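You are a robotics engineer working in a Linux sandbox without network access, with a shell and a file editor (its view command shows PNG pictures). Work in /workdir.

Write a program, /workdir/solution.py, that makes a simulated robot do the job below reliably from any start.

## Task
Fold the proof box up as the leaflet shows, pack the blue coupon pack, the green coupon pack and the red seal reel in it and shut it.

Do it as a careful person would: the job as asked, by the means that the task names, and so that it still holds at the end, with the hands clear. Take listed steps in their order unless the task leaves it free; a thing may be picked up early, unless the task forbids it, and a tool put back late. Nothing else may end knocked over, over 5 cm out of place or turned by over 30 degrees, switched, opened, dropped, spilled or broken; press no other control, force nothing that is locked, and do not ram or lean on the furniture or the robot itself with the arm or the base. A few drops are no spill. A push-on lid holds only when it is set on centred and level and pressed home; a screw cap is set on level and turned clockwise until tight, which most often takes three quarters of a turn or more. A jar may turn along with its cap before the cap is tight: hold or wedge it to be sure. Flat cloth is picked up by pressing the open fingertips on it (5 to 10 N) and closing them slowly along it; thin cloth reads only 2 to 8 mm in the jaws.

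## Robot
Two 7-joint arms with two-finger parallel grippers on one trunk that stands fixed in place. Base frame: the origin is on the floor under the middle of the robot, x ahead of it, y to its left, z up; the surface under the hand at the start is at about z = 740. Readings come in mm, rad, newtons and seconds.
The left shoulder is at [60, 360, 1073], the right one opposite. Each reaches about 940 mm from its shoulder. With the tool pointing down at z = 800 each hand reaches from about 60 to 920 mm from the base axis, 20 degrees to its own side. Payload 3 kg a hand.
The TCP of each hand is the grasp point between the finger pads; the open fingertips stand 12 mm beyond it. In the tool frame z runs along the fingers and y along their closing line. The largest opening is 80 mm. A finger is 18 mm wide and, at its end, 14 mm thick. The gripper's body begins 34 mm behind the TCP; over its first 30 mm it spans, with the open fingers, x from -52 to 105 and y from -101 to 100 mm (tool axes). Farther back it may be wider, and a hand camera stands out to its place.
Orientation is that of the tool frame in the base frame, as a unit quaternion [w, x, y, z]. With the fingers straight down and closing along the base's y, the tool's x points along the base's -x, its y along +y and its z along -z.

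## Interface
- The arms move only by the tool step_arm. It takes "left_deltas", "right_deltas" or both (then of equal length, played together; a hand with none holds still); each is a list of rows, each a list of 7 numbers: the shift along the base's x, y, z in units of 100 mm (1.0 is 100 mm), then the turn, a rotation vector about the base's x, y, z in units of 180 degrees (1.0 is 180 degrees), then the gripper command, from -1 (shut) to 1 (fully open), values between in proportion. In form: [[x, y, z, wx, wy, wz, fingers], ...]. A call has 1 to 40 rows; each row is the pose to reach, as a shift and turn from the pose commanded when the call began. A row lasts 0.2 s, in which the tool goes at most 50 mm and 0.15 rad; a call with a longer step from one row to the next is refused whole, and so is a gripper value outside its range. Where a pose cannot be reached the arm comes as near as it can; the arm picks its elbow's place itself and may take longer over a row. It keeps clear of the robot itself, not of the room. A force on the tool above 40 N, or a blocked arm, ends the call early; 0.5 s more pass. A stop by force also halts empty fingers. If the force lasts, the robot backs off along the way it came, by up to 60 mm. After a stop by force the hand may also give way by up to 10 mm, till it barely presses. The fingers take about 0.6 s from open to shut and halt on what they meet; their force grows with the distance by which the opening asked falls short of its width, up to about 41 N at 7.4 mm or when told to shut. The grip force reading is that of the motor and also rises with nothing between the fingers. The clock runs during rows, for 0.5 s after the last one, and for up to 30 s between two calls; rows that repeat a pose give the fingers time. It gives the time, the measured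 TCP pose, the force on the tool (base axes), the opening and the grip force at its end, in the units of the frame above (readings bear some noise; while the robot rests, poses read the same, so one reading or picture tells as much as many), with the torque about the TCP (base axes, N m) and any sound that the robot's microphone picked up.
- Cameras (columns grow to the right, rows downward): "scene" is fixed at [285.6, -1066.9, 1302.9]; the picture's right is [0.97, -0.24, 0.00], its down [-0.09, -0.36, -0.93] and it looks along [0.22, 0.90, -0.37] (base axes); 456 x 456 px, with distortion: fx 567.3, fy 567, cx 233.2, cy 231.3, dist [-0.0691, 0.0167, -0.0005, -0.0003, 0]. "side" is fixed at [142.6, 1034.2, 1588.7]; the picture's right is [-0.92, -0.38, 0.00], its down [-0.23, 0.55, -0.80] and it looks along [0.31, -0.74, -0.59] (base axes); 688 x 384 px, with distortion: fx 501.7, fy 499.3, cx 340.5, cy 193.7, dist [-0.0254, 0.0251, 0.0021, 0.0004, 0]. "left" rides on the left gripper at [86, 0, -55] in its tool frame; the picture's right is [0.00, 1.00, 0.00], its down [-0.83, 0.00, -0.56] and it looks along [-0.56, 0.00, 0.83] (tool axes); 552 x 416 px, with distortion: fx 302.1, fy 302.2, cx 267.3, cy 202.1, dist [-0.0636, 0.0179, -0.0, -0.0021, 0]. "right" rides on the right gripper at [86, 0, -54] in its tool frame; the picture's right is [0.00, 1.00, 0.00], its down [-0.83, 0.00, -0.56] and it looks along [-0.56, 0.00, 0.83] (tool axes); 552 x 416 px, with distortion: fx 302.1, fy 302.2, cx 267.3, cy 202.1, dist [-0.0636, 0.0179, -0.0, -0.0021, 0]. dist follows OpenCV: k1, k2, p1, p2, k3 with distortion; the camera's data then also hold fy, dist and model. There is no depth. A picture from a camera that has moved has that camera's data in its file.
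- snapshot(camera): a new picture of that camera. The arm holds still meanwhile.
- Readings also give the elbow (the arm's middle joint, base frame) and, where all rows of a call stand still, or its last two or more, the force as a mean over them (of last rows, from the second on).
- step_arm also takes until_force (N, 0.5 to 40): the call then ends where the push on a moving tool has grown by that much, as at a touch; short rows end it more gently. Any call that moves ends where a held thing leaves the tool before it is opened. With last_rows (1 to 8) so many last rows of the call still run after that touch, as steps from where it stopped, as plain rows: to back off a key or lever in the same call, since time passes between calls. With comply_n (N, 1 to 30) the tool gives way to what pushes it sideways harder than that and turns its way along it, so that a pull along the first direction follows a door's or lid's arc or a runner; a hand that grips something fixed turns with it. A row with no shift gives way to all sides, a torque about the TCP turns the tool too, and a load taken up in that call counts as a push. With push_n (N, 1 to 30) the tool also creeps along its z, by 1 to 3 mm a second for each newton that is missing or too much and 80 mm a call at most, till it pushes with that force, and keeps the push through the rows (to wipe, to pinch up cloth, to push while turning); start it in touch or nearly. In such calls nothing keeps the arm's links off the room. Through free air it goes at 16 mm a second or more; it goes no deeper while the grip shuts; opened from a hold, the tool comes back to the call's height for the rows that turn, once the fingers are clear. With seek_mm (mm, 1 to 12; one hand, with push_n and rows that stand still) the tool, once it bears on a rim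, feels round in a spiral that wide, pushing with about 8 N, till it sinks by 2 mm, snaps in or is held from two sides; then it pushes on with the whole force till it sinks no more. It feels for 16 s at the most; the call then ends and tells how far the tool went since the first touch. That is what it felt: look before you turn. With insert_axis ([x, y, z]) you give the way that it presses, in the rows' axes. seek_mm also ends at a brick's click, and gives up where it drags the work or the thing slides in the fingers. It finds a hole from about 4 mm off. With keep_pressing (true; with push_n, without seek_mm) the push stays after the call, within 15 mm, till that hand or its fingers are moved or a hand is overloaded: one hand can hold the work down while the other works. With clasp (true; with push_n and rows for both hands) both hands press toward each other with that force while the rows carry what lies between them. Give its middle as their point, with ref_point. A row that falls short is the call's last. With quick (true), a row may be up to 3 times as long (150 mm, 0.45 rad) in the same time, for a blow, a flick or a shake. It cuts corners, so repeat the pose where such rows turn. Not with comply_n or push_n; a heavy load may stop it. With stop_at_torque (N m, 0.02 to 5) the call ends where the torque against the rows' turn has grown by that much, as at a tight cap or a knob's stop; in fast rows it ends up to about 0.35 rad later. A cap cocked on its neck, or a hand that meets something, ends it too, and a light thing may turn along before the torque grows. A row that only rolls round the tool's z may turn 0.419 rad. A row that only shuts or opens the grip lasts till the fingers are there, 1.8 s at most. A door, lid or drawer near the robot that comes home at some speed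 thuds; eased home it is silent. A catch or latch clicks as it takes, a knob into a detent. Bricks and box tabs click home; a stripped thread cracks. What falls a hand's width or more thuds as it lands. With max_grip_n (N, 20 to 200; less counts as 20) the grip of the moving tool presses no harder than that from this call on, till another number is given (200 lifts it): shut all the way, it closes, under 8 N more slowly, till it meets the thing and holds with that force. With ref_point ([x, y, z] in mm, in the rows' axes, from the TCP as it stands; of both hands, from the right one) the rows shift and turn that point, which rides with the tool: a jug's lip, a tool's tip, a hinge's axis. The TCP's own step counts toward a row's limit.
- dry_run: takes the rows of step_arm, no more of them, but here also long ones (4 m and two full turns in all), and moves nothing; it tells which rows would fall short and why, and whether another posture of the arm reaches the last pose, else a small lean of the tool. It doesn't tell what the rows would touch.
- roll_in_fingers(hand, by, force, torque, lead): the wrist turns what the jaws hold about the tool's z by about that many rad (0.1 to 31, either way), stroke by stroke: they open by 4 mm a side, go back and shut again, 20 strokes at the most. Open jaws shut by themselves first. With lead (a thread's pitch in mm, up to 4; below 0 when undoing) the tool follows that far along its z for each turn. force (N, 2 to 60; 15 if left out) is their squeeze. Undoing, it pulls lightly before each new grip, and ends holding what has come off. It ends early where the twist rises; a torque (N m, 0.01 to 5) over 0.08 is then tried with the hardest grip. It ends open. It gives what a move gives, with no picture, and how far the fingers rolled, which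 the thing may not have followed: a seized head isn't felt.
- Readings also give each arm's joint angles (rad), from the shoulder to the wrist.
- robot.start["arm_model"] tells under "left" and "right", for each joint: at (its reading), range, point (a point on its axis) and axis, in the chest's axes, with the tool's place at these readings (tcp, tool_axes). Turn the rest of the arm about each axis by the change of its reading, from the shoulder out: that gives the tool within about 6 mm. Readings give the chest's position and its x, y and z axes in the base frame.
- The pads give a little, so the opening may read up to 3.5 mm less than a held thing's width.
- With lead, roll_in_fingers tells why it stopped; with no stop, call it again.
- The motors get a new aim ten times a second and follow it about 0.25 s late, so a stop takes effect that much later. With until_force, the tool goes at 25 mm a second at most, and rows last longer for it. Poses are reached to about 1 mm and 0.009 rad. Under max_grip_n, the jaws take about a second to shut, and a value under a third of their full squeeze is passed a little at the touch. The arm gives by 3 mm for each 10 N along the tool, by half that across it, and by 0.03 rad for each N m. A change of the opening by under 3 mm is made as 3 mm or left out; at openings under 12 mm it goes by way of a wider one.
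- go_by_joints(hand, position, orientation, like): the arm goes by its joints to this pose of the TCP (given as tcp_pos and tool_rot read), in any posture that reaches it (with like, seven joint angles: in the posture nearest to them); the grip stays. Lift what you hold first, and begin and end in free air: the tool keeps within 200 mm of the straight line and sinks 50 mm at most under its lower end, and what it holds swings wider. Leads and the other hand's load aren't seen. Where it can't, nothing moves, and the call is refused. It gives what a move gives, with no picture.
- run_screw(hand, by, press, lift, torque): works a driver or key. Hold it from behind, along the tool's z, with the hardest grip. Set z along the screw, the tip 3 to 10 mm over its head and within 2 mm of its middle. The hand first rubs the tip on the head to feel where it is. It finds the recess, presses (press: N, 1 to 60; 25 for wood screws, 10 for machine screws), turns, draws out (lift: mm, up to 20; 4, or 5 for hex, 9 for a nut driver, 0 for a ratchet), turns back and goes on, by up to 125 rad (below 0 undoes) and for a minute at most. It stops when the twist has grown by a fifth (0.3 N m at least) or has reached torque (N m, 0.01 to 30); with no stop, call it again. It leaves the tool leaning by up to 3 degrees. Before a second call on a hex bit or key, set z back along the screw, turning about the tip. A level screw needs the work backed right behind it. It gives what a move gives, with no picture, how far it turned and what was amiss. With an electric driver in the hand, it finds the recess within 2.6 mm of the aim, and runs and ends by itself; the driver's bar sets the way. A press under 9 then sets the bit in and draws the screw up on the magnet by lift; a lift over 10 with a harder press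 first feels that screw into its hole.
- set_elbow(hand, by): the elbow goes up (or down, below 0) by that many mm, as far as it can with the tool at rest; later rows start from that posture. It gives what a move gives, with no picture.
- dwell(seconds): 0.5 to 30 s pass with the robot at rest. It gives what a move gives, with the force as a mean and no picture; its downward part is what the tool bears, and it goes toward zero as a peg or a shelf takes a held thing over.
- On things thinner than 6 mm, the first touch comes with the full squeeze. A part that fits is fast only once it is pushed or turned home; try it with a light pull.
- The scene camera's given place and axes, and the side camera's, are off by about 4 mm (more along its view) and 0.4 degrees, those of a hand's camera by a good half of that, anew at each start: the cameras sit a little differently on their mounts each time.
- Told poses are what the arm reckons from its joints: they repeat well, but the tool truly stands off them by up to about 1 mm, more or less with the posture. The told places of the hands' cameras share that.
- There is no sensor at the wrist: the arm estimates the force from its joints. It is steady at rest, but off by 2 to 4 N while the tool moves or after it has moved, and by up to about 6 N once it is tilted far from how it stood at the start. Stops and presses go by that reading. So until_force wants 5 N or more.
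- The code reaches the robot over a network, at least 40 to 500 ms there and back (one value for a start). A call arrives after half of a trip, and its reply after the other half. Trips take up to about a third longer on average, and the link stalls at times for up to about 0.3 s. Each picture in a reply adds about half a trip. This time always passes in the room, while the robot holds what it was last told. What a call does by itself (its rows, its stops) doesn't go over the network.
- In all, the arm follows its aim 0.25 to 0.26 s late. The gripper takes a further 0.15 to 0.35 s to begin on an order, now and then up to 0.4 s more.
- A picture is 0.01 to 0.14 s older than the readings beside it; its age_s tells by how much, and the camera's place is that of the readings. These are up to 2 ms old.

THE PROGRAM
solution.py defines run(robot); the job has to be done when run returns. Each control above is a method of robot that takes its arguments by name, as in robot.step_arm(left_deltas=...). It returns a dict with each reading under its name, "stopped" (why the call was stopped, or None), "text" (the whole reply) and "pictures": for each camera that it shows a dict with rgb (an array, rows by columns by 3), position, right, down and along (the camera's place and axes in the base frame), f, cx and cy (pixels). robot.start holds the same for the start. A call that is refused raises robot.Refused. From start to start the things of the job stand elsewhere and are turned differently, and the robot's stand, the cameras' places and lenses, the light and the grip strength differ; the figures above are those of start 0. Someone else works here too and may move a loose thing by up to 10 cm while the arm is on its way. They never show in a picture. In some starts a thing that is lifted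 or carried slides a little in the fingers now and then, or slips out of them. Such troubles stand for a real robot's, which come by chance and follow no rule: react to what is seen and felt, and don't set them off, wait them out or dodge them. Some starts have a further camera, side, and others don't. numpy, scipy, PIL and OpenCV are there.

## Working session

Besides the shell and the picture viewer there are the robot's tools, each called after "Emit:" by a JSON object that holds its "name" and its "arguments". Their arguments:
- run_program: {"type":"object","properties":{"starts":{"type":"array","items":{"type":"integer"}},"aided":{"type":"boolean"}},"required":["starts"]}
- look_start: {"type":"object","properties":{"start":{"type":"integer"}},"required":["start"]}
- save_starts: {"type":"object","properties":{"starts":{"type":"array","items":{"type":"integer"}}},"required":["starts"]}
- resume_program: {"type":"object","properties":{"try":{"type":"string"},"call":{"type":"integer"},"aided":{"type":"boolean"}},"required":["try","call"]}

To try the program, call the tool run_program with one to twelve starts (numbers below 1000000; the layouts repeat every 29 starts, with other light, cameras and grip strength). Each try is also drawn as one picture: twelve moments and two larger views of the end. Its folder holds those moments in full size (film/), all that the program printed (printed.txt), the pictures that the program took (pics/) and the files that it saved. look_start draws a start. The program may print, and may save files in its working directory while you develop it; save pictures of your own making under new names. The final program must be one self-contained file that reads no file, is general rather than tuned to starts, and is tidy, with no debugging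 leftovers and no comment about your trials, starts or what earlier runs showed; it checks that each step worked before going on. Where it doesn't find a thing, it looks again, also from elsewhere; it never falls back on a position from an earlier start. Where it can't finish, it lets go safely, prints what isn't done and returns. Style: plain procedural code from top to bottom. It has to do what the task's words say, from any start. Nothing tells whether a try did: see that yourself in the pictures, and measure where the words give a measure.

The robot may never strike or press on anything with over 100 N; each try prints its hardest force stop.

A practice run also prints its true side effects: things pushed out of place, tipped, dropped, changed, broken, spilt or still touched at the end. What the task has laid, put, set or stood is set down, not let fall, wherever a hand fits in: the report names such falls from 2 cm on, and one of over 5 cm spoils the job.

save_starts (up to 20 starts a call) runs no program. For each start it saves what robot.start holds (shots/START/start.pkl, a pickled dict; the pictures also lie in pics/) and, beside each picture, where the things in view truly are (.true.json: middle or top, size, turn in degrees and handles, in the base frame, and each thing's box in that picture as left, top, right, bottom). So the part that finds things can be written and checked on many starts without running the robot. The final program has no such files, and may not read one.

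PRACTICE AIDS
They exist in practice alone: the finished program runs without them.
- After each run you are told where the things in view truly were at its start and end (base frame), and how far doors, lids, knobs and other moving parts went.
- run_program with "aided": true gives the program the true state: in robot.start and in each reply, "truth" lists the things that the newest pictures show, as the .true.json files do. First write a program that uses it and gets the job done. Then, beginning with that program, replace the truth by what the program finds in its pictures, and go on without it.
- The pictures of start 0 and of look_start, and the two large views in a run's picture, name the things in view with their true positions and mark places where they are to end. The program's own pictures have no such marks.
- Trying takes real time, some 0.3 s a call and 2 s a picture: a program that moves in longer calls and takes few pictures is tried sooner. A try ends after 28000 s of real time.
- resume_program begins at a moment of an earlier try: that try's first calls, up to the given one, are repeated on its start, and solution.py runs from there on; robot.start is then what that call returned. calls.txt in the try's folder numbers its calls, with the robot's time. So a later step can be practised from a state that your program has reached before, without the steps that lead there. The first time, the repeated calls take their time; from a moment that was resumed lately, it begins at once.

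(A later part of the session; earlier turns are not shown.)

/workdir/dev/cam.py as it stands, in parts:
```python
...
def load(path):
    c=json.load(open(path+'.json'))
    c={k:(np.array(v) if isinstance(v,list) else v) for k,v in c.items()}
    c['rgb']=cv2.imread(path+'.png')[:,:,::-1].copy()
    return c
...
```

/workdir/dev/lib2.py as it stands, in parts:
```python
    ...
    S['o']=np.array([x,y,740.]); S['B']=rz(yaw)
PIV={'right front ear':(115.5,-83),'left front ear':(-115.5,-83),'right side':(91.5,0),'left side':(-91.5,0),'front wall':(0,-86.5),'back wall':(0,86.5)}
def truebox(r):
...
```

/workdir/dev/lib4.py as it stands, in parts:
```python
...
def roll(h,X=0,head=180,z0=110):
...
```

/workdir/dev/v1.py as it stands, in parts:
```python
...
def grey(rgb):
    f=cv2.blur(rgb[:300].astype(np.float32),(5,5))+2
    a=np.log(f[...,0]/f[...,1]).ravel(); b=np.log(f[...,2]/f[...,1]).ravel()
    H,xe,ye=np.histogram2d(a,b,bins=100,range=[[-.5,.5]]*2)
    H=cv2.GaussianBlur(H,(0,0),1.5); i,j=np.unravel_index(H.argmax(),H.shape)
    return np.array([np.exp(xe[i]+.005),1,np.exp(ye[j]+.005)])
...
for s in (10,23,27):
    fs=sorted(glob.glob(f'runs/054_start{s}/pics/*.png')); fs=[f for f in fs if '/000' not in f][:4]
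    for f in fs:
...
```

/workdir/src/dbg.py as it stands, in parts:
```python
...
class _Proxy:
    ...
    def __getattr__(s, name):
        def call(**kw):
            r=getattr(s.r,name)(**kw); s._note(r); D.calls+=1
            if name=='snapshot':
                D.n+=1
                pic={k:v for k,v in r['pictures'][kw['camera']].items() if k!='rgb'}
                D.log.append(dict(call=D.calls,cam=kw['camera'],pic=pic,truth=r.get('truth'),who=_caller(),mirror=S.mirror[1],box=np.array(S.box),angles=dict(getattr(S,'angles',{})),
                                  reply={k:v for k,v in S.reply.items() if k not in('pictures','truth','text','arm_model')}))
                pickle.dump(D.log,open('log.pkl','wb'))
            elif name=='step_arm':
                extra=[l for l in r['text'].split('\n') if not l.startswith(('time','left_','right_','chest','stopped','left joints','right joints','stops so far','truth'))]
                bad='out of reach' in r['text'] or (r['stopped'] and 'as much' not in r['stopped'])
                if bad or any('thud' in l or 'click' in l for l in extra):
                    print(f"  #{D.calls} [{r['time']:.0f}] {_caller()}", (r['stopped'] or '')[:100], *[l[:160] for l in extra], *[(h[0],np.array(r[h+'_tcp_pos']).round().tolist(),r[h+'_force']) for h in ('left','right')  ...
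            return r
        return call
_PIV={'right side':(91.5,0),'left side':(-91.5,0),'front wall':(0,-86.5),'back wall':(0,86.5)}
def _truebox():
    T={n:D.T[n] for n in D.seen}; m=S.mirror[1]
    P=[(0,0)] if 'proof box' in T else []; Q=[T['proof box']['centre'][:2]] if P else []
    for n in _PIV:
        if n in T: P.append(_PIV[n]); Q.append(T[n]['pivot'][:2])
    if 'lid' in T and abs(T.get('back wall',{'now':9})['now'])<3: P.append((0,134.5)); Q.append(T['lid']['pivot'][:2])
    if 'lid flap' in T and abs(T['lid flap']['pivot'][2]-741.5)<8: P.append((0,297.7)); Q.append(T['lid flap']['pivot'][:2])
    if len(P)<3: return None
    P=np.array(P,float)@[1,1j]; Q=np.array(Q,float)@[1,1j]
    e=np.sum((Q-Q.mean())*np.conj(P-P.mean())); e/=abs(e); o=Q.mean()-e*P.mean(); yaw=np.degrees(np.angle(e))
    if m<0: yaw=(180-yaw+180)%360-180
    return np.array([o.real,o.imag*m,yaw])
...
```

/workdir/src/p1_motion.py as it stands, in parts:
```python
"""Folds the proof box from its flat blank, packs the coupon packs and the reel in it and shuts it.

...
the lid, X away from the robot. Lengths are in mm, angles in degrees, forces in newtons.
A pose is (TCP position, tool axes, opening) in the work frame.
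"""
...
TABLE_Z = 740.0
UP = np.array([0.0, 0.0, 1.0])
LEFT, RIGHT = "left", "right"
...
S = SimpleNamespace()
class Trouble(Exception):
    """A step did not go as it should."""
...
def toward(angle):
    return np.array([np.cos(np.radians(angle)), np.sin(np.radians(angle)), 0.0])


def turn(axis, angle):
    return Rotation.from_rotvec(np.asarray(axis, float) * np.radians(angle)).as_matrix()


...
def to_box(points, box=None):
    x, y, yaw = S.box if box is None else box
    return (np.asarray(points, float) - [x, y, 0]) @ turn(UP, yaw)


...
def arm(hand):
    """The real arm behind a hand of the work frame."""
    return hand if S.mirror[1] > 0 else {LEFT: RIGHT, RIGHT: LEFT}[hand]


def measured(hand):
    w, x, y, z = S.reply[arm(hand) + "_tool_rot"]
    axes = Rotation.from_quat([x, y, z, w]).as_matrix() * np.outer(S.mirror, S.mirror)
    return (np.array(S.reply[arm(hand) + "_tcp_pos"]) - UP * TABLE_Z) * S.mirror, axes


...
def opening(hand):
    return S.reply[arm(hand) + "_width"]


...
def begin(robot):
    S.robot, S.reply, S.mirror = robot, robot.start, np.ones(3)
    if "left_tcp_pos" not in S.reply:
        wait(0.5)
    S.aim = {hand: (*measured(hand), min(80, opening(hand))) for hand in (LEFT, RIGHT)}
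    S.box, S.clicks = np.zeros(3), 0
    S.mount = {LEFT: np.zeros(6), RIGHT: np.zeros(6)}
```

View /workdir/dev/a.png

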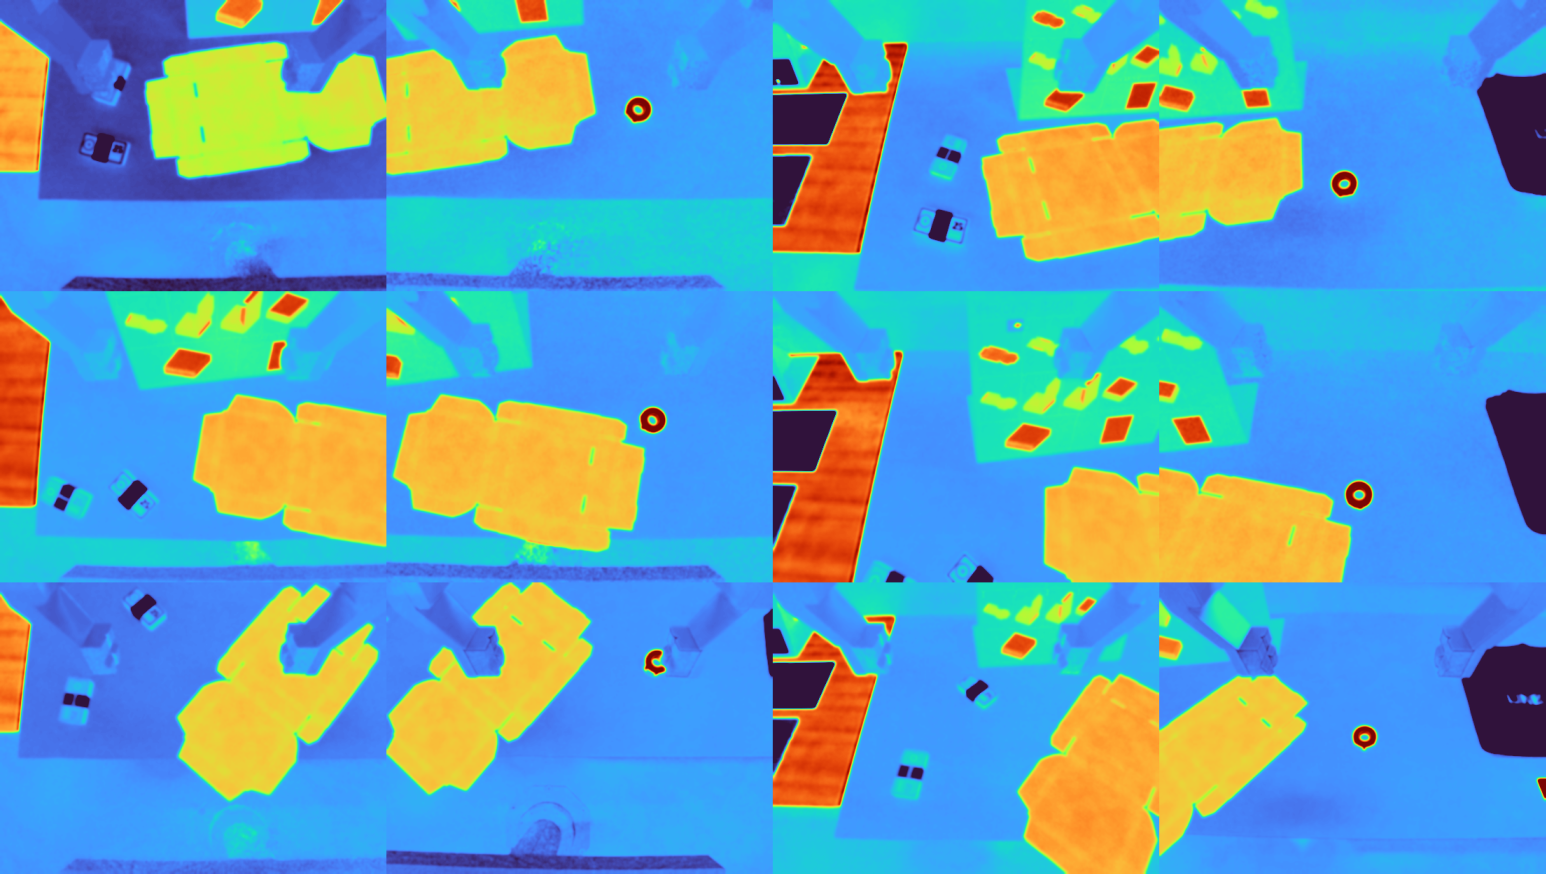

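```bash
cd /workdir; cat > src/p2_vision.py <<'E'


# ---------------------------------------------------------------- the blank

CARD = 3.0


def both(outline):
    """An outline that is symmetric about the box's Y axis, from its half at X > 0."""
    return outline + [(-x, y) for x, y in reversed(outline)]


def panels_of_blank():
    """name: (parent, point on the crease, direction away from the crease, convex outline when flat)"""
    panels = {
        "bottom": (None, (0, 0), 0, both([(91.5, -86.5), (91.5, 86.5)])),
        "front wall": ("bottom", (0, -86.5), 270, both([(91.5, -134.5), (91.5, -86.5)])),
        "wall top": ("front wall", (0, -134.5), 270, both([(88, -141.3), (88, -134.5)])),
        "inner wall": ("wall top", (0, -141.3), 270, both([(85, -186.5), (88, -141.3)])),
        "back wall": ("bottom", (0, 86.5), 90, both([(91.5, 86.5), (91.5, 134.5)])),
        "lid": ("back wall", (0, 134.5), 90, both([(87, 134.5), (87, 297.7)])),
        "flap": ("lid", (0, 297.7), 90, both([(82, 297.7), (70, 336.5)])),
    }
    for name, sign in (("near", -1), ("far", 1)):
        out = 90 - 90 * sign
        half = {
            "side": ("bottom", (91.5, 0), out, [(91.5, -83), (139.5, -83), (139.5, 83), (91.5, 83)]),
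            "front ear": (name + " side", (115, -83), 270,
                          [(94, -83), (94, -143), (127, -143), (137.5, -128), (137.5, -83)]),
            "back ear": (name + " side", (115, 83), 90,
                         [(94, 83), (94, 138), (127, 138), (137.5, 123), (137.5, 83)]),
            "wing": ("lid", (87, 0), out,
                     [(87, 138), (102, 146.5), (115, 160.5), (124, 179), (127, 190), (127, 272), (87, 290)]),
            "tab": ("inner wall", (0, -186.5), 270, [(31, -186.5), (34, -190.3), (66, -190.3), (69, -186.5)]),
        }
        for part, (parent, (x, y), away, outline) in half.items():
            panels[f"{name} {part}"] = (parent, (sign * x, y), away, [(sign * u, v) for u, v in outline])
    return panels


PANELS = panels_of_blank()
PRISMS = {name: np.array([(x, y, z) for z in (0, CARD) for x, y in panel[3]], float) for name, panel in PANELS.items()}


def fold_up(box, angles):
    """For each panel the rotation and shift from the flat blank to where it is in the work frame."""
    placed = {"bottom": (turn(UP, box[2]), np.array([box[0], box[1], 0.0]))}
    for name, (parent, (x, y), away, _) in PANELS.items():
        if parent:
            rotation, shift = placed[parent]
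            crease = np.array([x, y, CARD / 2])
            bent = rotation @ turn(toward(away - 90), angles[name]) if angles[name] else rotation
            placed[name] = (bent, shift + rotation @ crease - bent @ crease)
    return placed


# ---------------------------------------------------------------- pictures

def view_from(shot, camera, hand_pose):
    view = SimpleNamespace(camera=camera, rgb=np.asarray(shot["rgb"], np.float32),
                           position=(np.array(shot["position"]) - UP * TABLE_Z) * S.mirror,
                           axes=np.array([shot["right"], shot["down"], shot["along"]]) * S.mirror,
                           focal=np.array([shot["f"], shot.get("fy", shot["f"])]),
                           centre=np.array([shot["cx"], shot["cy"]]), lens=shot.get("dist", [0] * 5))
    position, axes, width = hand_pose
    view.clear = np.ones(view.rgb.shape[:2], np.uint8)
    for sign in (-1, 1):
        finger = [(x, sign * (width / 2 + y), z) for x, y, z in
                  ((13, -5, 14), (13, 19, 14), (-13, -5, 14), (-13, -5, -8), (-20, 6, -36), (16, 20, -10), (16, 52, -30))]
        corners = pixels(view, position + np.array(finger) @ axes.T)
        cv2.fillConvexPoly(view.clear, cv2.convexHull(np.int32(corners)), 0)
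    view.clear = cv2.erode(view.clear, np.ones((9, 9), np.uint8))
    return view


def look(hand):
    camera = arm(hand)
    view = view_from(S.robot.snapshot(camera=camera)["pictures"][camera], camera, (*measured(hand), opening(hand)))
    if camera not in S.grey:
        S.grey[camera] = commonest_tint(view)
    return coloured(view)


def commonest_tint(view):
    """The tint of the bare table, which is grey, in this camera."""
    rgb = cv2.blur(view.rgb, (5, 5))[view.clear > 0] + 2
    tints = np.log(rgb[:, [0, 2]] / rgb[:, [1]])
    counts = np.histogram2d(*tints.T, bins=61, range=[[-0.305, 0.305]] * 2)[0]
    red, blue = np.unravel_index(cv2.GaussianBlur(counts, (0, 0), 1.5).argmax(), counts.shape)
    return np.exp(np.array([red - 30, 0, blue - 30], np.float32) / 100)


def coloured(view):
    """Adds the colours as logarithms, free of the camera's tint, and how far each pixel is brown card."""
    view.log = np.log(cv2.GaussianBlur(view.rgb, (0, 0), 0.7) / S.grey[view.camera] + 2)
    red, green, blue = np.moveaxis(view.log, -1, 0)
    view.card = np.clip((red - blue - 0.12) / 0.3, 0, 1) * (red - green < 0.55)
    return view


def pinhole(view, points, mount=None):
    """Where points of the work frame fall in the camera, at unit depth."""
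    mount = S.mount[view.camera] if mount is None else mount
    seen = (np.asarray(points, float) - view.position) @ view.axes.T
    seen = seen + mount[:3] + np.cross(np.radians(mount[3:]), seen)
    return seen[..., :2] / np.maximum(seen[..., 2:], 1.0)


def through_lens(view, flat):
    k1, k2, p1, p2, k3 = view.lens
    x, y = np.moveaxis(np.clip(flat, -1.5, 1.5), -1, 0)
    r2 = x * x + y * y
    gain = 1 + k1 * r2 + k2 * r2 ** 2 + k3 * r2 ** 3
    bent = [x * gain + 2 * p1 * x * y + p2 * (r2 + 2 * x * x), y * gain + p1 * (r2 + 2 * y * y) + 2 * p2 * x * y]
    return np.stack(bent, -1) * view.focal + view.centre


def pixels(view, points):
    return through_lens(view, pinhole(view, points))


def sample(image, at):
    at = np.float32(at)
    return cv2.remap(image, at[..., 0], at[..., 1], cv2.INTER_LINEAR)


def grid(xs, ys, z):
    return np.stack(np.broadcast_arrays(xs[:, None], ys[None, :], z), -1)


def from_above(views, points, layer):
    """The mean of a layer of the views at a grid of points; NaN where none of them sees the point."""
    total, count = 0.0, 0.0
    for view in views:
        at = pixels(view, points)
        seen = sample(np.float32(view.clear), at) > 0.99
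        total = total + sample(np.float32(layer(view)), at) * seen
        count = count + seen
    return np.where(count > 0, total / np.maximum(count, 1), np.nan)


# ---------------------------------------------------------------- finding the box

def search_box(views, angles):
    """The box's rough pose anywhere on the table, by matching its outline seen from above."""
    cell, half = 5.0, 75
    xs, ys = np.arange(100, 1000, cell), np.arange(-800, 800, cell)
    card = from_above(views, grid(xs, ys, CARD), lambda view: view.card)
    card = np.pad(np.float32(np.nan_to_num(2 * card - 1)), half)
    best = (-np.inf, None)
    for yaw in range(-180, 180, 3):
        shape = np.zeros((2 * half + 1,) * 2, np.float32)
        for name, (rotation, _shift) in fold_up((0, 0, yaw), angles).items():
            corners = (PRISMS[name] @ rotation.T + _shift)[:, [1, 0]] / cell + half
            cv2.fillConvexPoly(shape, cv2.convexHull(np.int32(corners * 16)), 1, shift=4)
        rim = cv2.dilate(shape, np.ones((9, 9), np.uint8)) - shape
        pattern = shape / shape.sum() - rim / rim.sum()
        _, score, _, (j, i) = cv2.minMaxLoc(cv2.matchTemplate(card, pattern, cv2.TM_CCORR))
        best = max(best, (score, np.array([xs[i], ys[j], yaw], float)), key=lambda found: found[0])
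    return best[1] if best[0] > 1.0 else None


def outline_of(view, placed):
    """The panels' outlines in the camera, and the mask that they fill at `scale` pixels a unit."""
    scale, middle = 300, 400
    mask, hulls = np.zeros((2 * middle, 2 * middle), np.uint8), {}
    for name, (rotation, shift) in placed.items():
        flat = np.clip(pinhole(view, PRISMS[name] @ rotation.T + shift), -20, 20)
        order = cv2.convexHull(np.float32(flat), returnPoints=False).ravel()
        hulls[name] = (order, flat)
        cv2.fillConvexPoly(mask, np.int32((flat[order] * scale + middle) * 16), 1, shift=4)
    return hulls, lambda flat: sample(mask, flat * scale + middle)


def edges_seen(view, placed, reach):
    """Points on the box's outline, each with the card's edge found within `reach` pixels of it."""
    hulls, covered = outline_of(view, placed)
    names, points, normals = [], [], []
    for name, (order, flat) in hulls.items():
        for a, b in zip(order, np.roll(order, -1)):
            along = flat[b] - flat[a]
            count = min(int(np.linalg.norm(along) * view.focal[0] / 6), 60)
            for t in (np.arange(count) + 0.5) / max(count, 1):
                names.append(name)
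                points.append(PRISMS[name][a] * (1 - t) + PRISMS[name][b] * t)
                normals.append(np.array([along[1], -along[0]]) / np.linalg.norm(along))
    names, points, normals = np.array(names), np.array(points), np.array(normals)
    flat = pinhole(view, place_points(names, points, placed))
    offsets = np.arange(-reach - 4, reach + 4.1, 0.5)
    lines = flat[:, None] + normals[:, None] * offsets[:, None] / view.focal[0]
    at = through_lens(view, lines)
    close = abs(offsets) <= 5
    usable = ~covered(lines)[:, (offsets >= 2) & close].any(1) & sample(view.clear, at)[:, close].all(1)
    card = sample(view.card, at)
    kernel = np.concatenate([np.ones(8), [0], -np.ones(8)]) / 8
    drop = np.lib.stride_tricks.sliding_window_view(card, 17, axis=1) @ kernel
    peak = (drop - 0.15 * abs(offsets[8:-8]) / reach).argmax(1)
    rows = np.arange(len(peak))
    window = card[rows[:, None], peak[:, None] + np.arange(17)]
    found = usable & (drop[rows, peak] > 0.55) & (peak > 0) & (peak < drop.shape[1] - 1)
    offset = offsets[peak] - 0.25 + 0.5 * window.sum(1)
    target = flat + normals * offset[:, None] / view.focal[0]
    return SimpleNamespace(view=view, names=names[found], points=points[found], normals=normals[found],
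                           target=target[found], expected=usable.sum())


def place_points(names, points, placed):
    result = np.empty_like(points)
    for name in np.unique(names):
        rotation, shift = placed[name]
        result[names == name] = points[names == name] @ rotation.T + shift
    return result


def misses(edges, placed, mount=None):
    flat = pinhole(edges.view, place_points(edges.names, edges.points, placed), mount)
    return ((flat - edges.target) * edges.normals).sum(1) * edges.view.focal[0]


def fit_box(views, box, angles, loose=(), calibrate=False):
    """Fits the box's pose and its `loose` creases to the views, and if asked the cameras' mounts.

    Gives the pose, the angles and the share of the outline that was found where it should be.
    """
    cameras = sorted({view.camera for view in views}) if calibrate else []
    guess = np.concatenate([box, [angles[name] for name in loose], np.zeros(6 * len(cameras))])
    spread = np.array([100, 100, 100] + [6] * len(loose) + [0.5, 0.5, 0.7, 0.05, 0.05, 0.05] * len(cameras))

    def unpack(values):
        mounts = dict(zip(cameras, values[3 + len(loose):].reshape(-1, 6)))
        return values[:3], {**angles, **dict(zip(loose, values[3:]))}, mounts

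    def residuals(values, softness):
        pose, bends, mounts = unpack(values)
        placed = fold_up(pose, bends)
        errors = np.concatenate([misses(edges, placed, mounts.get(edges.view.camera)) for edges in found])
        errors = np.sign(errors) * softness * np.sqrt(np.log1p((errors / softness) ** 2))
        return np.concatenate([errors, (values - guess) / spread])

    values = guess
    for reach in (22, 10, 4):
        placed = fold_up(*unpack(values)[:2])
        found = [edges_seen(view, placed, reach) for view in views]
        if sum(len(edges.names) for edges in found) < 30:
            return box, angles, 0.0
        values = least_squares(residuals, values, args=(reach / 4,), x_scale=np.minimum(spread, 1), max_nfev=12).x
        S.mount.update(unpack(values)[2])
    pose, bends, _ = unpack(values)
    good = sum((abs(misses(edges, fold_up(pose, bends))) < 2).sum() for edges in found)
    return pose, bends, good / sum(edges.expected for edges in found)
E
sed -i 's/^    S.mount = {LEFT: np.zeros(6), RIGHT: np.zeros(6)}/    S.mount, S.grey = {LEFT: np.zeros(6), RIGHT: np.zeros(6)}, {}/' src/p1_motion.py
cat > dev/off.py <<'E'
# offline helpers: exec the program parts, rebuild views from a run's log
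import pickle,glob,os,sys,time,json
for f in ('p1_motion','p2_vision','p3_steps'):
    if os.path.exists(f'/workdir/src/{f}.py'): exec(open(f'/workdir/src/{f}.py').read())
np.set_printoptions(suppress=True,precision=1,linewidth=170)
def rundir(n,s=None): return glob.glob(f'/workdir/runs/{n:03d}_start{s if s is not None else "*"}')[0]
def reset(m=1):
    S.mirror=np.array([1.,m,1.]); S.mount={LEFT:np.zeros(6),RIGHT:np.zeros(6)}; S.grey={}; S.box=np.zeros(3)
def loadlog(d):
    log=pickle.load(open(d+'/log.pkl','rb'))
    fs=sorted((f for f in glob.glob(d+'/pics/*.png') if not os.path.basename(f).startswith('000')),key=lambda f:int(os.path.basename(f).split('_')[0]))
    for e,f in zip(log,fs[-len(log):]): e['file']=f
    return log
def mkview(e,colour=True):
    S.reply=e['reply']; shot=dict(e['pic'],rgb=cv2.imread(e['file'])[:,:,::-1]); h=arm(e['cam'])
    v=view_from(shot,e['cam'],(*measured(h),opening(h)))
    if e['cam'] not in S.grey: S.grey[e['cam']]=commonest_tint(v)
    return coloured(v)
NAMES={'front wall':'front wall','wall top':'wall top','inner wall':'inner wall','back wall':'back wall','lid':'lid','flap':'lid flap'}
def truthof(es):
    T={}
    for e in es:
        for t in e['truth'] or []: T[t['name'].replace('proof box ','')]=t
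    return T
PIV={'right side':(91.5,0),'left side':(-91.5,0),'front wall':(0,-86.5),'back wall':(0,86.5)}
def tbox(T):
    m=S.mirror[1]
    P=[(0,0)] if 'proof box' in T else []; Q=[T['proof box']['centre'][:2]] if P else []
    for n in PIV:
        if n in T: P.append(PIV[n]); Q.append(T[n]['pivot'][:2])
    if 'lid' in T and abs(T.get('back wall',{'now':9})['now'])<3: P.append((0,134.5)); Q.append(T['lid']['pivot'][:2])
    if 'lid flap' in T and abs(T['lid flap']['pivot'][2]-741.5)<8: P.append((0,297.7)); Q.append(T['lid flap']['pivot'][:2])
    if len(P)<3: return np.full(3,np.nan)
    P=np.array(P,float)@[1,1j]; Q=np.array(Q,float)@[1,1j]
    e=np.sum((Q-Q.mean())*np.conj(P-P.mean())); e/=abs(e); o=Q.mean()-e*P.mean(); yaw=np.degrees(np.angle(e))
    if m<0: yaw=(180-yaw+180)%360-180
    return np.array([o.real,o.imag*m,yaw])
def tangles(T):
    a={n:0. for n in PANELS}
    for n,k in NAMES.items():
        if k in T: a[n]=T[k]['now']
    for s,k in zip(('near','far'),('left','right')[::int(S.mirror[1])]):
        for n,q in (('side','side'),('front ear','front ear'),('back ear','back ear'),('wing','lid wing')):
            if f'{k} {q}' in T: a[f'{s} {n}']=T[f'{k} {q}']['now']
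    return a
FLAT={n:0. for n in PANELS}
def draw(v,box,angles,sc=2):
    im=np.clip(v.rgb[...,::-1]*min(2,125/np.median(v.rgb)),0,255).astype(np.uint8); im[v.clear==0]//=2
    im=cv2.resize(im,None,fx=sc,fy=sc,interpolation=cv2.INTER_CUBIC)
    pl=fold_up(box,angles); e=edges_seen(v,pl,4)
    for n,(R,t) in pl.items():
        P=PRISMS[n][len(PRISMS[n])//2:]@R.T+t
        Q=np.concatenate([a+(b-a)*np.linspace(0,1,8)[:,None] for a,b in zip(P,np.roll(P,-1,0))])
        cv2.polylines(im,[np.int32(((pixels(v,Q)+.5)*sc-.5)*16)],True,(255,255,0),1,cv2.LINE_AA,4)
    for p in through_lens(v,e.target): cv2.circle(im,tuple(np.int32((p+.5)*sc)),2,(0,0,255),-1)
    return im[::-1,::-1]
E
cat > dev/v2.py <<'E'
exec(open('dev/off.py').read())
ims=[]
for s in (10,23,27):
    reset(); log=loadlog(rundir(54,s)); vs=[mkview(e) for e in log[2:4]+log[:2]]
    t=time.time(); b=search_box(vs,FLAT); t1=time.time()
    T=truthof(log); print(s,b,tbox(T),S.grey)
    b1,_,q=fit_box(vs,b,FLAT); t2=time.time(); print(b1-tbox(T),q,t1-t,t2-t1)
    b2,_,q=fit_box(vs,b1,FLAT,calibrate=True); print(b2-tbox(T),q,time.time()-t2,S.mount)
    ims.append(draw(vs[3],b2,FLAT,1))
    if s==23: more=[draw(mkview(e),b2,FLAT,1) for e in log[4:7]]
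cv2.imwrite('dev/a.png',np.vstack([np.hstack(ims),np.hstack(more)]))
E
python3 dev/v2.py; python3 - <<'E'
import json,glob
print(sorted({(round(json.load(open(f))['f']),round(json.load(open(f))['cx'])) for f in glob.glob('/workdir/shots/*/pics/000_left.json')}))
E
```

```text
10 [ 545.  120. -171.] [ 546.9  121.5 -171.5] {'left': array([1., 1., 1.], dtype=float32), 'right': array([1., 1., 1.], dtype=float32)}
[-3.5 -1.6  0.8] 0.8051282051282052 0.21385765075683594 0.21227169036865234
[-1.8 -1.2  0.2] 0.9822335025380711 0.34787607192993164 {'left': array([ 0.2, -1.3, -2.7,  0.1, -0.1,  0. ]), 'right': array([-0.2,  1.1,  0. , -0.1, -0. ,  0. ])}
23 [ 380. -125.   -9.] [ 379.5 -130.7   -9.7] {'left': array([1., 1., 1.], dtype=float32), 'right': array([1., 1., 1.], dtype=float32)}
[ 0.4  3.5 -0.1] 0.7468030690537084 0.19887089729309082 0.2150278091430664
[-0.2  1.3 -0.1] 0.9794344473007712 0.31896400451660156 {'left': array([-1.4, -0.3, -0.6,  0. , -0.1, -0. ]), 'right': array([ 1.4,  0.7, -1.9, -0. ,  0.2,  0.1])}
27 [610. -25.  51.] [613.8 -26.5  50. ] {'left': array([1.1, 1. , 1. ], dtype=float32), 'right': array([0.9, 1. , 1.1], dtype=float32)}
[-2.8  1.9  0.6] 0.6598984771573604 0.1913909912109375 0.19799566268920898
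[-2.2  1.8  0.1] 1.0 0.2807908058166504 {'left': array([-1. , -1.6, -0.1,  0.2, -0.1,  0. ]), 'right': array([ 1. ,  1.7,  1.3, -0.1, -0. ,  0.1])}
[(302, 267)]
```

View /workdir/dev/a.png

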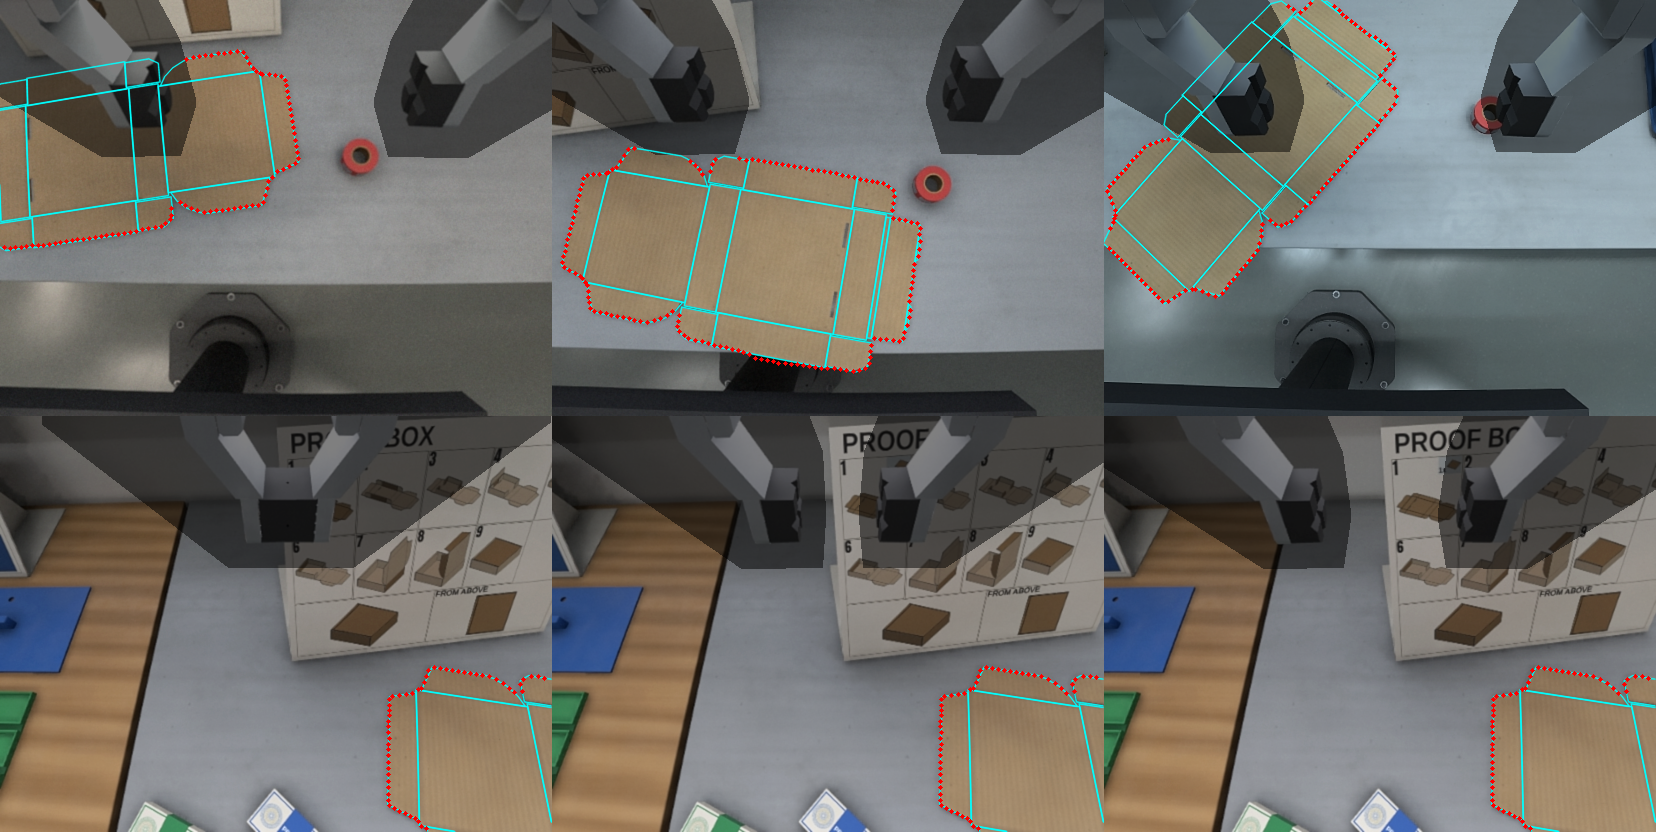

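```bash
cd /workdir; python3 - <<'E'
p='src/p2_vision.py'; s=open(p).read()
s=s.replace("((13, -5, 14), (13, 19, 14), (-13, -5, 14), (-13, -5, -8), (-20, 6, -36), (16, 20, -10), (16, 52, -30))","((10, -1, 12), (10, 15, 12), (-10, -1, 12), (-10, -1, -8), (-18, 8, -36), (12, 16, -8), (12, 38, -30))")
s=s.replace("view.clear = cv2.erode(view.clear, np.ones((9, 9), np.uint8))","view.clear = cv2.erode(view.clear, np.ones((15, 15), np.uint8))")
s+='''

def likeliest_angle(views, name, choices):
    """Of several angles for one crease, the one whose outline agrees best with the views."""
    across = np.stack(np.meshgrid(np.arange(-1, 1, 0.008), np.arange(-0.7, 0.7, 0.008)), -1)
    scores = np.zeros(len(choices))
    for view in views:
        at = through_lens(view, across)
        evidence = (2 * sample(view.card, at) - 1) * sample(view.clear, at)
        for i, angle in enumerate(choices):
            covered = outline_of(view, fold_up(S.box, {**S.angles, name: angle}))[1]
            scores[i] += (evidence * covered(across)).sum()
    return float(choices[np.argmax(scores - 2 * abs(np.asarray(choices) - S.angles[name]) / 10)])


# ---------------------------------------------------------------- finding the other things

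ITEMS = {"blue coupon pack": SimpleNamespace(channel=2, width=48, radius=54, seat=(25, 41)),
         "green coupon pack": SimpleNamespace(channel=1, width=48, radius=54, seat=(25, -26)),
         "red seal reel": SimpleNamespace(channel=0, width=52, radius=27, seat=(-52, 0))}
ITEM_HEIGHT = 21.5
CELL = 4.0
XS, YS = np.arange(160, 960, CELL), np.arange(-760, 760, CELL)


def colour_of(view, name):
    """How far each pixel has the item's colour, from 0 to 1."""
    red, green, blue = np.moveaxis(view.log, -1, 0)
    lead = (red - green - 0.2, np.minimum(green - red, 3 * (green - blue)), np.minimum(blue - red, 2 * (blue - green)))
    return np.clip((lead[ITEMS[name].channel] - 0.15) / 0.3, 0, 1)


def warmth(view):
    return view.log[..., 0] - view.log[..., 2]


def search_item(views, name):
    """The item's rough place: a patch of its colour and size that is not part of something larger."""
    points = grid(XS, YS, ITEM_HEIGHT)
    maps = np.nan_to_num([from_above([view], points, lambda v: colour_of(v, name)) for view in views])
    grey = abs(from_above(views, points, warmth)) < 0.1
    joined = cv2.morphologyEx(np.uint8(maps.max(0) > 0.6), cv2.MORPH_CLOSE, np.ones((5, 5), np.uint8))
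    count, labels, stats, _ = cv2.connectedComponentsWithStats(joined)
    best = (0, None)
    for label in range(1, count):
        area = stats[label, cv2.CC_STAT_AREA] * CELL ** 2
        if 400 < area < 6500:
            weight = maps.sum(0) * (labels == label)
            middle = (points[..., :2] * weight[..., None]).sum((0, 1)) / weight.sum()
            ring = abs(np.linalg.norm(points[..., :2] - middle, axis=-1) - 75) < 15
            surround = max(grey[ring].mean(), float(np.all(abs(to_box([*middle, 0])[:2] - (0, 110)) < (130, 230))))
            best = max(best, (surround * min(area, 1500), middle), key=lambda found: found[0])
    return best[1] if best[0] > 200 else None


def table_edge(views):
    """How far ahead the table begins: where the picture brightens along its whole width."""
    light = from_above(views, grid(XS[XS < 560], YS[abs(YS) < 480], 0), lambda view: view.log[..., 1])
    light = np.nan_to_num(light[4:] - light[:-4])
    step = np.median(light, axis=1)
    peaks = [i for i in range(1, len(step) - 1) if step[i] > max(0.1, 0.2 * step.max()) and step[i] >= step[i - 1:i + 2].max()]
    if not peaks:
        raise Trouble("the table's edge was not found")
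    return XS[peaks[-1] + 2]


def footprint(box, x_half, y_from, y_to):
    """Each cell's distance from a rectangle in the box frame."""
    x, y, _ = np.moveaxis(to_box(grid(XS, YS, 0), box), -1, 0)
    return np.hypot(np.maximum(abs(x) - x_half, 0), np.maximum(np.maximum(y_from - y, y - y_to), 0))


def distance_from(place):
    return np.linalg.norm(grid(XS, YS, 0)[..., :2] - place, axis=-1)


def clutter(views):
    """The cells of the table that are taken up by things that have no part in the job."""
    taken = ~(abs(from_above(views, grid(XS, YS, 0), warmth)) < 0.1)
    taken &= (footprint(S.box, 140, -191, 337) > 10) & (XS[:, None] > S.edge + 10)
    for name, place in S.places.items():
        taken &= distance_from(place) > ITEMS[name].radius + 25
    return cv2.morphologyEx(np.uint8(taken), cv2.MORPH_OPEN, np.ones((5, 5), np.uint8)) > 0
'''
open(p,'w').write(s)
E
cat > dev/v3.py <<'E'
exec(open('dev/off.py').read())
ims=[]
for s in (10,23,27):
    reset(); log=loadlog(rundir(54,s)); vs=[mkview(e) for e in log[2:4]+log[:2]]
    S.box=search_box(vs,FLAT); T=truthof(log); S.box,_,q=fit_box(vs,S.box,FLAT,calibrate=True)
    t=time.time(); S.places={n:search_item(vs,n) for n in ITEMS}; S.edge=table_edge(vs)
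    print(s,S.edge,[S.places[n]-T[n]['centre'][:2] for n in ITEMS],time.time()-t)
    c=clutter(vs)
    im=np.stack([from_above(vs,grid(XS,YS,0),lambda v:v.rgb[...,i]) for i in (2,1,0)],-1); im=np.uint8(np.clip(np.nan_to_num(im)*1.3,0,255))
    im[c,2]=255; im[XS==S.edge]=(0,255,255)
    ims.append(cv2.resize(im[::-1,::-1],None,fx=1.6,fy=1.6))
cv2.imwrite('dev/a.png',np.hstack(ims))
E
python3 dev/v3.py
```

```text
10 348.0 [array([-3.1, -1.3]), array([-3.5, -3.1]), array([-2. , -0.6])] 0.1585836410522461
23 244.0 [array([ 4.4, -3.4]), array([ 5.6, -2.6]), array([-1.5,  1.2])] 0.1644134521484375
27 400.0 [array([-3.1,  2.9]), array([-1.4, -2.7]), array([-6.4,  5.6])] 0.16648483276367188
```

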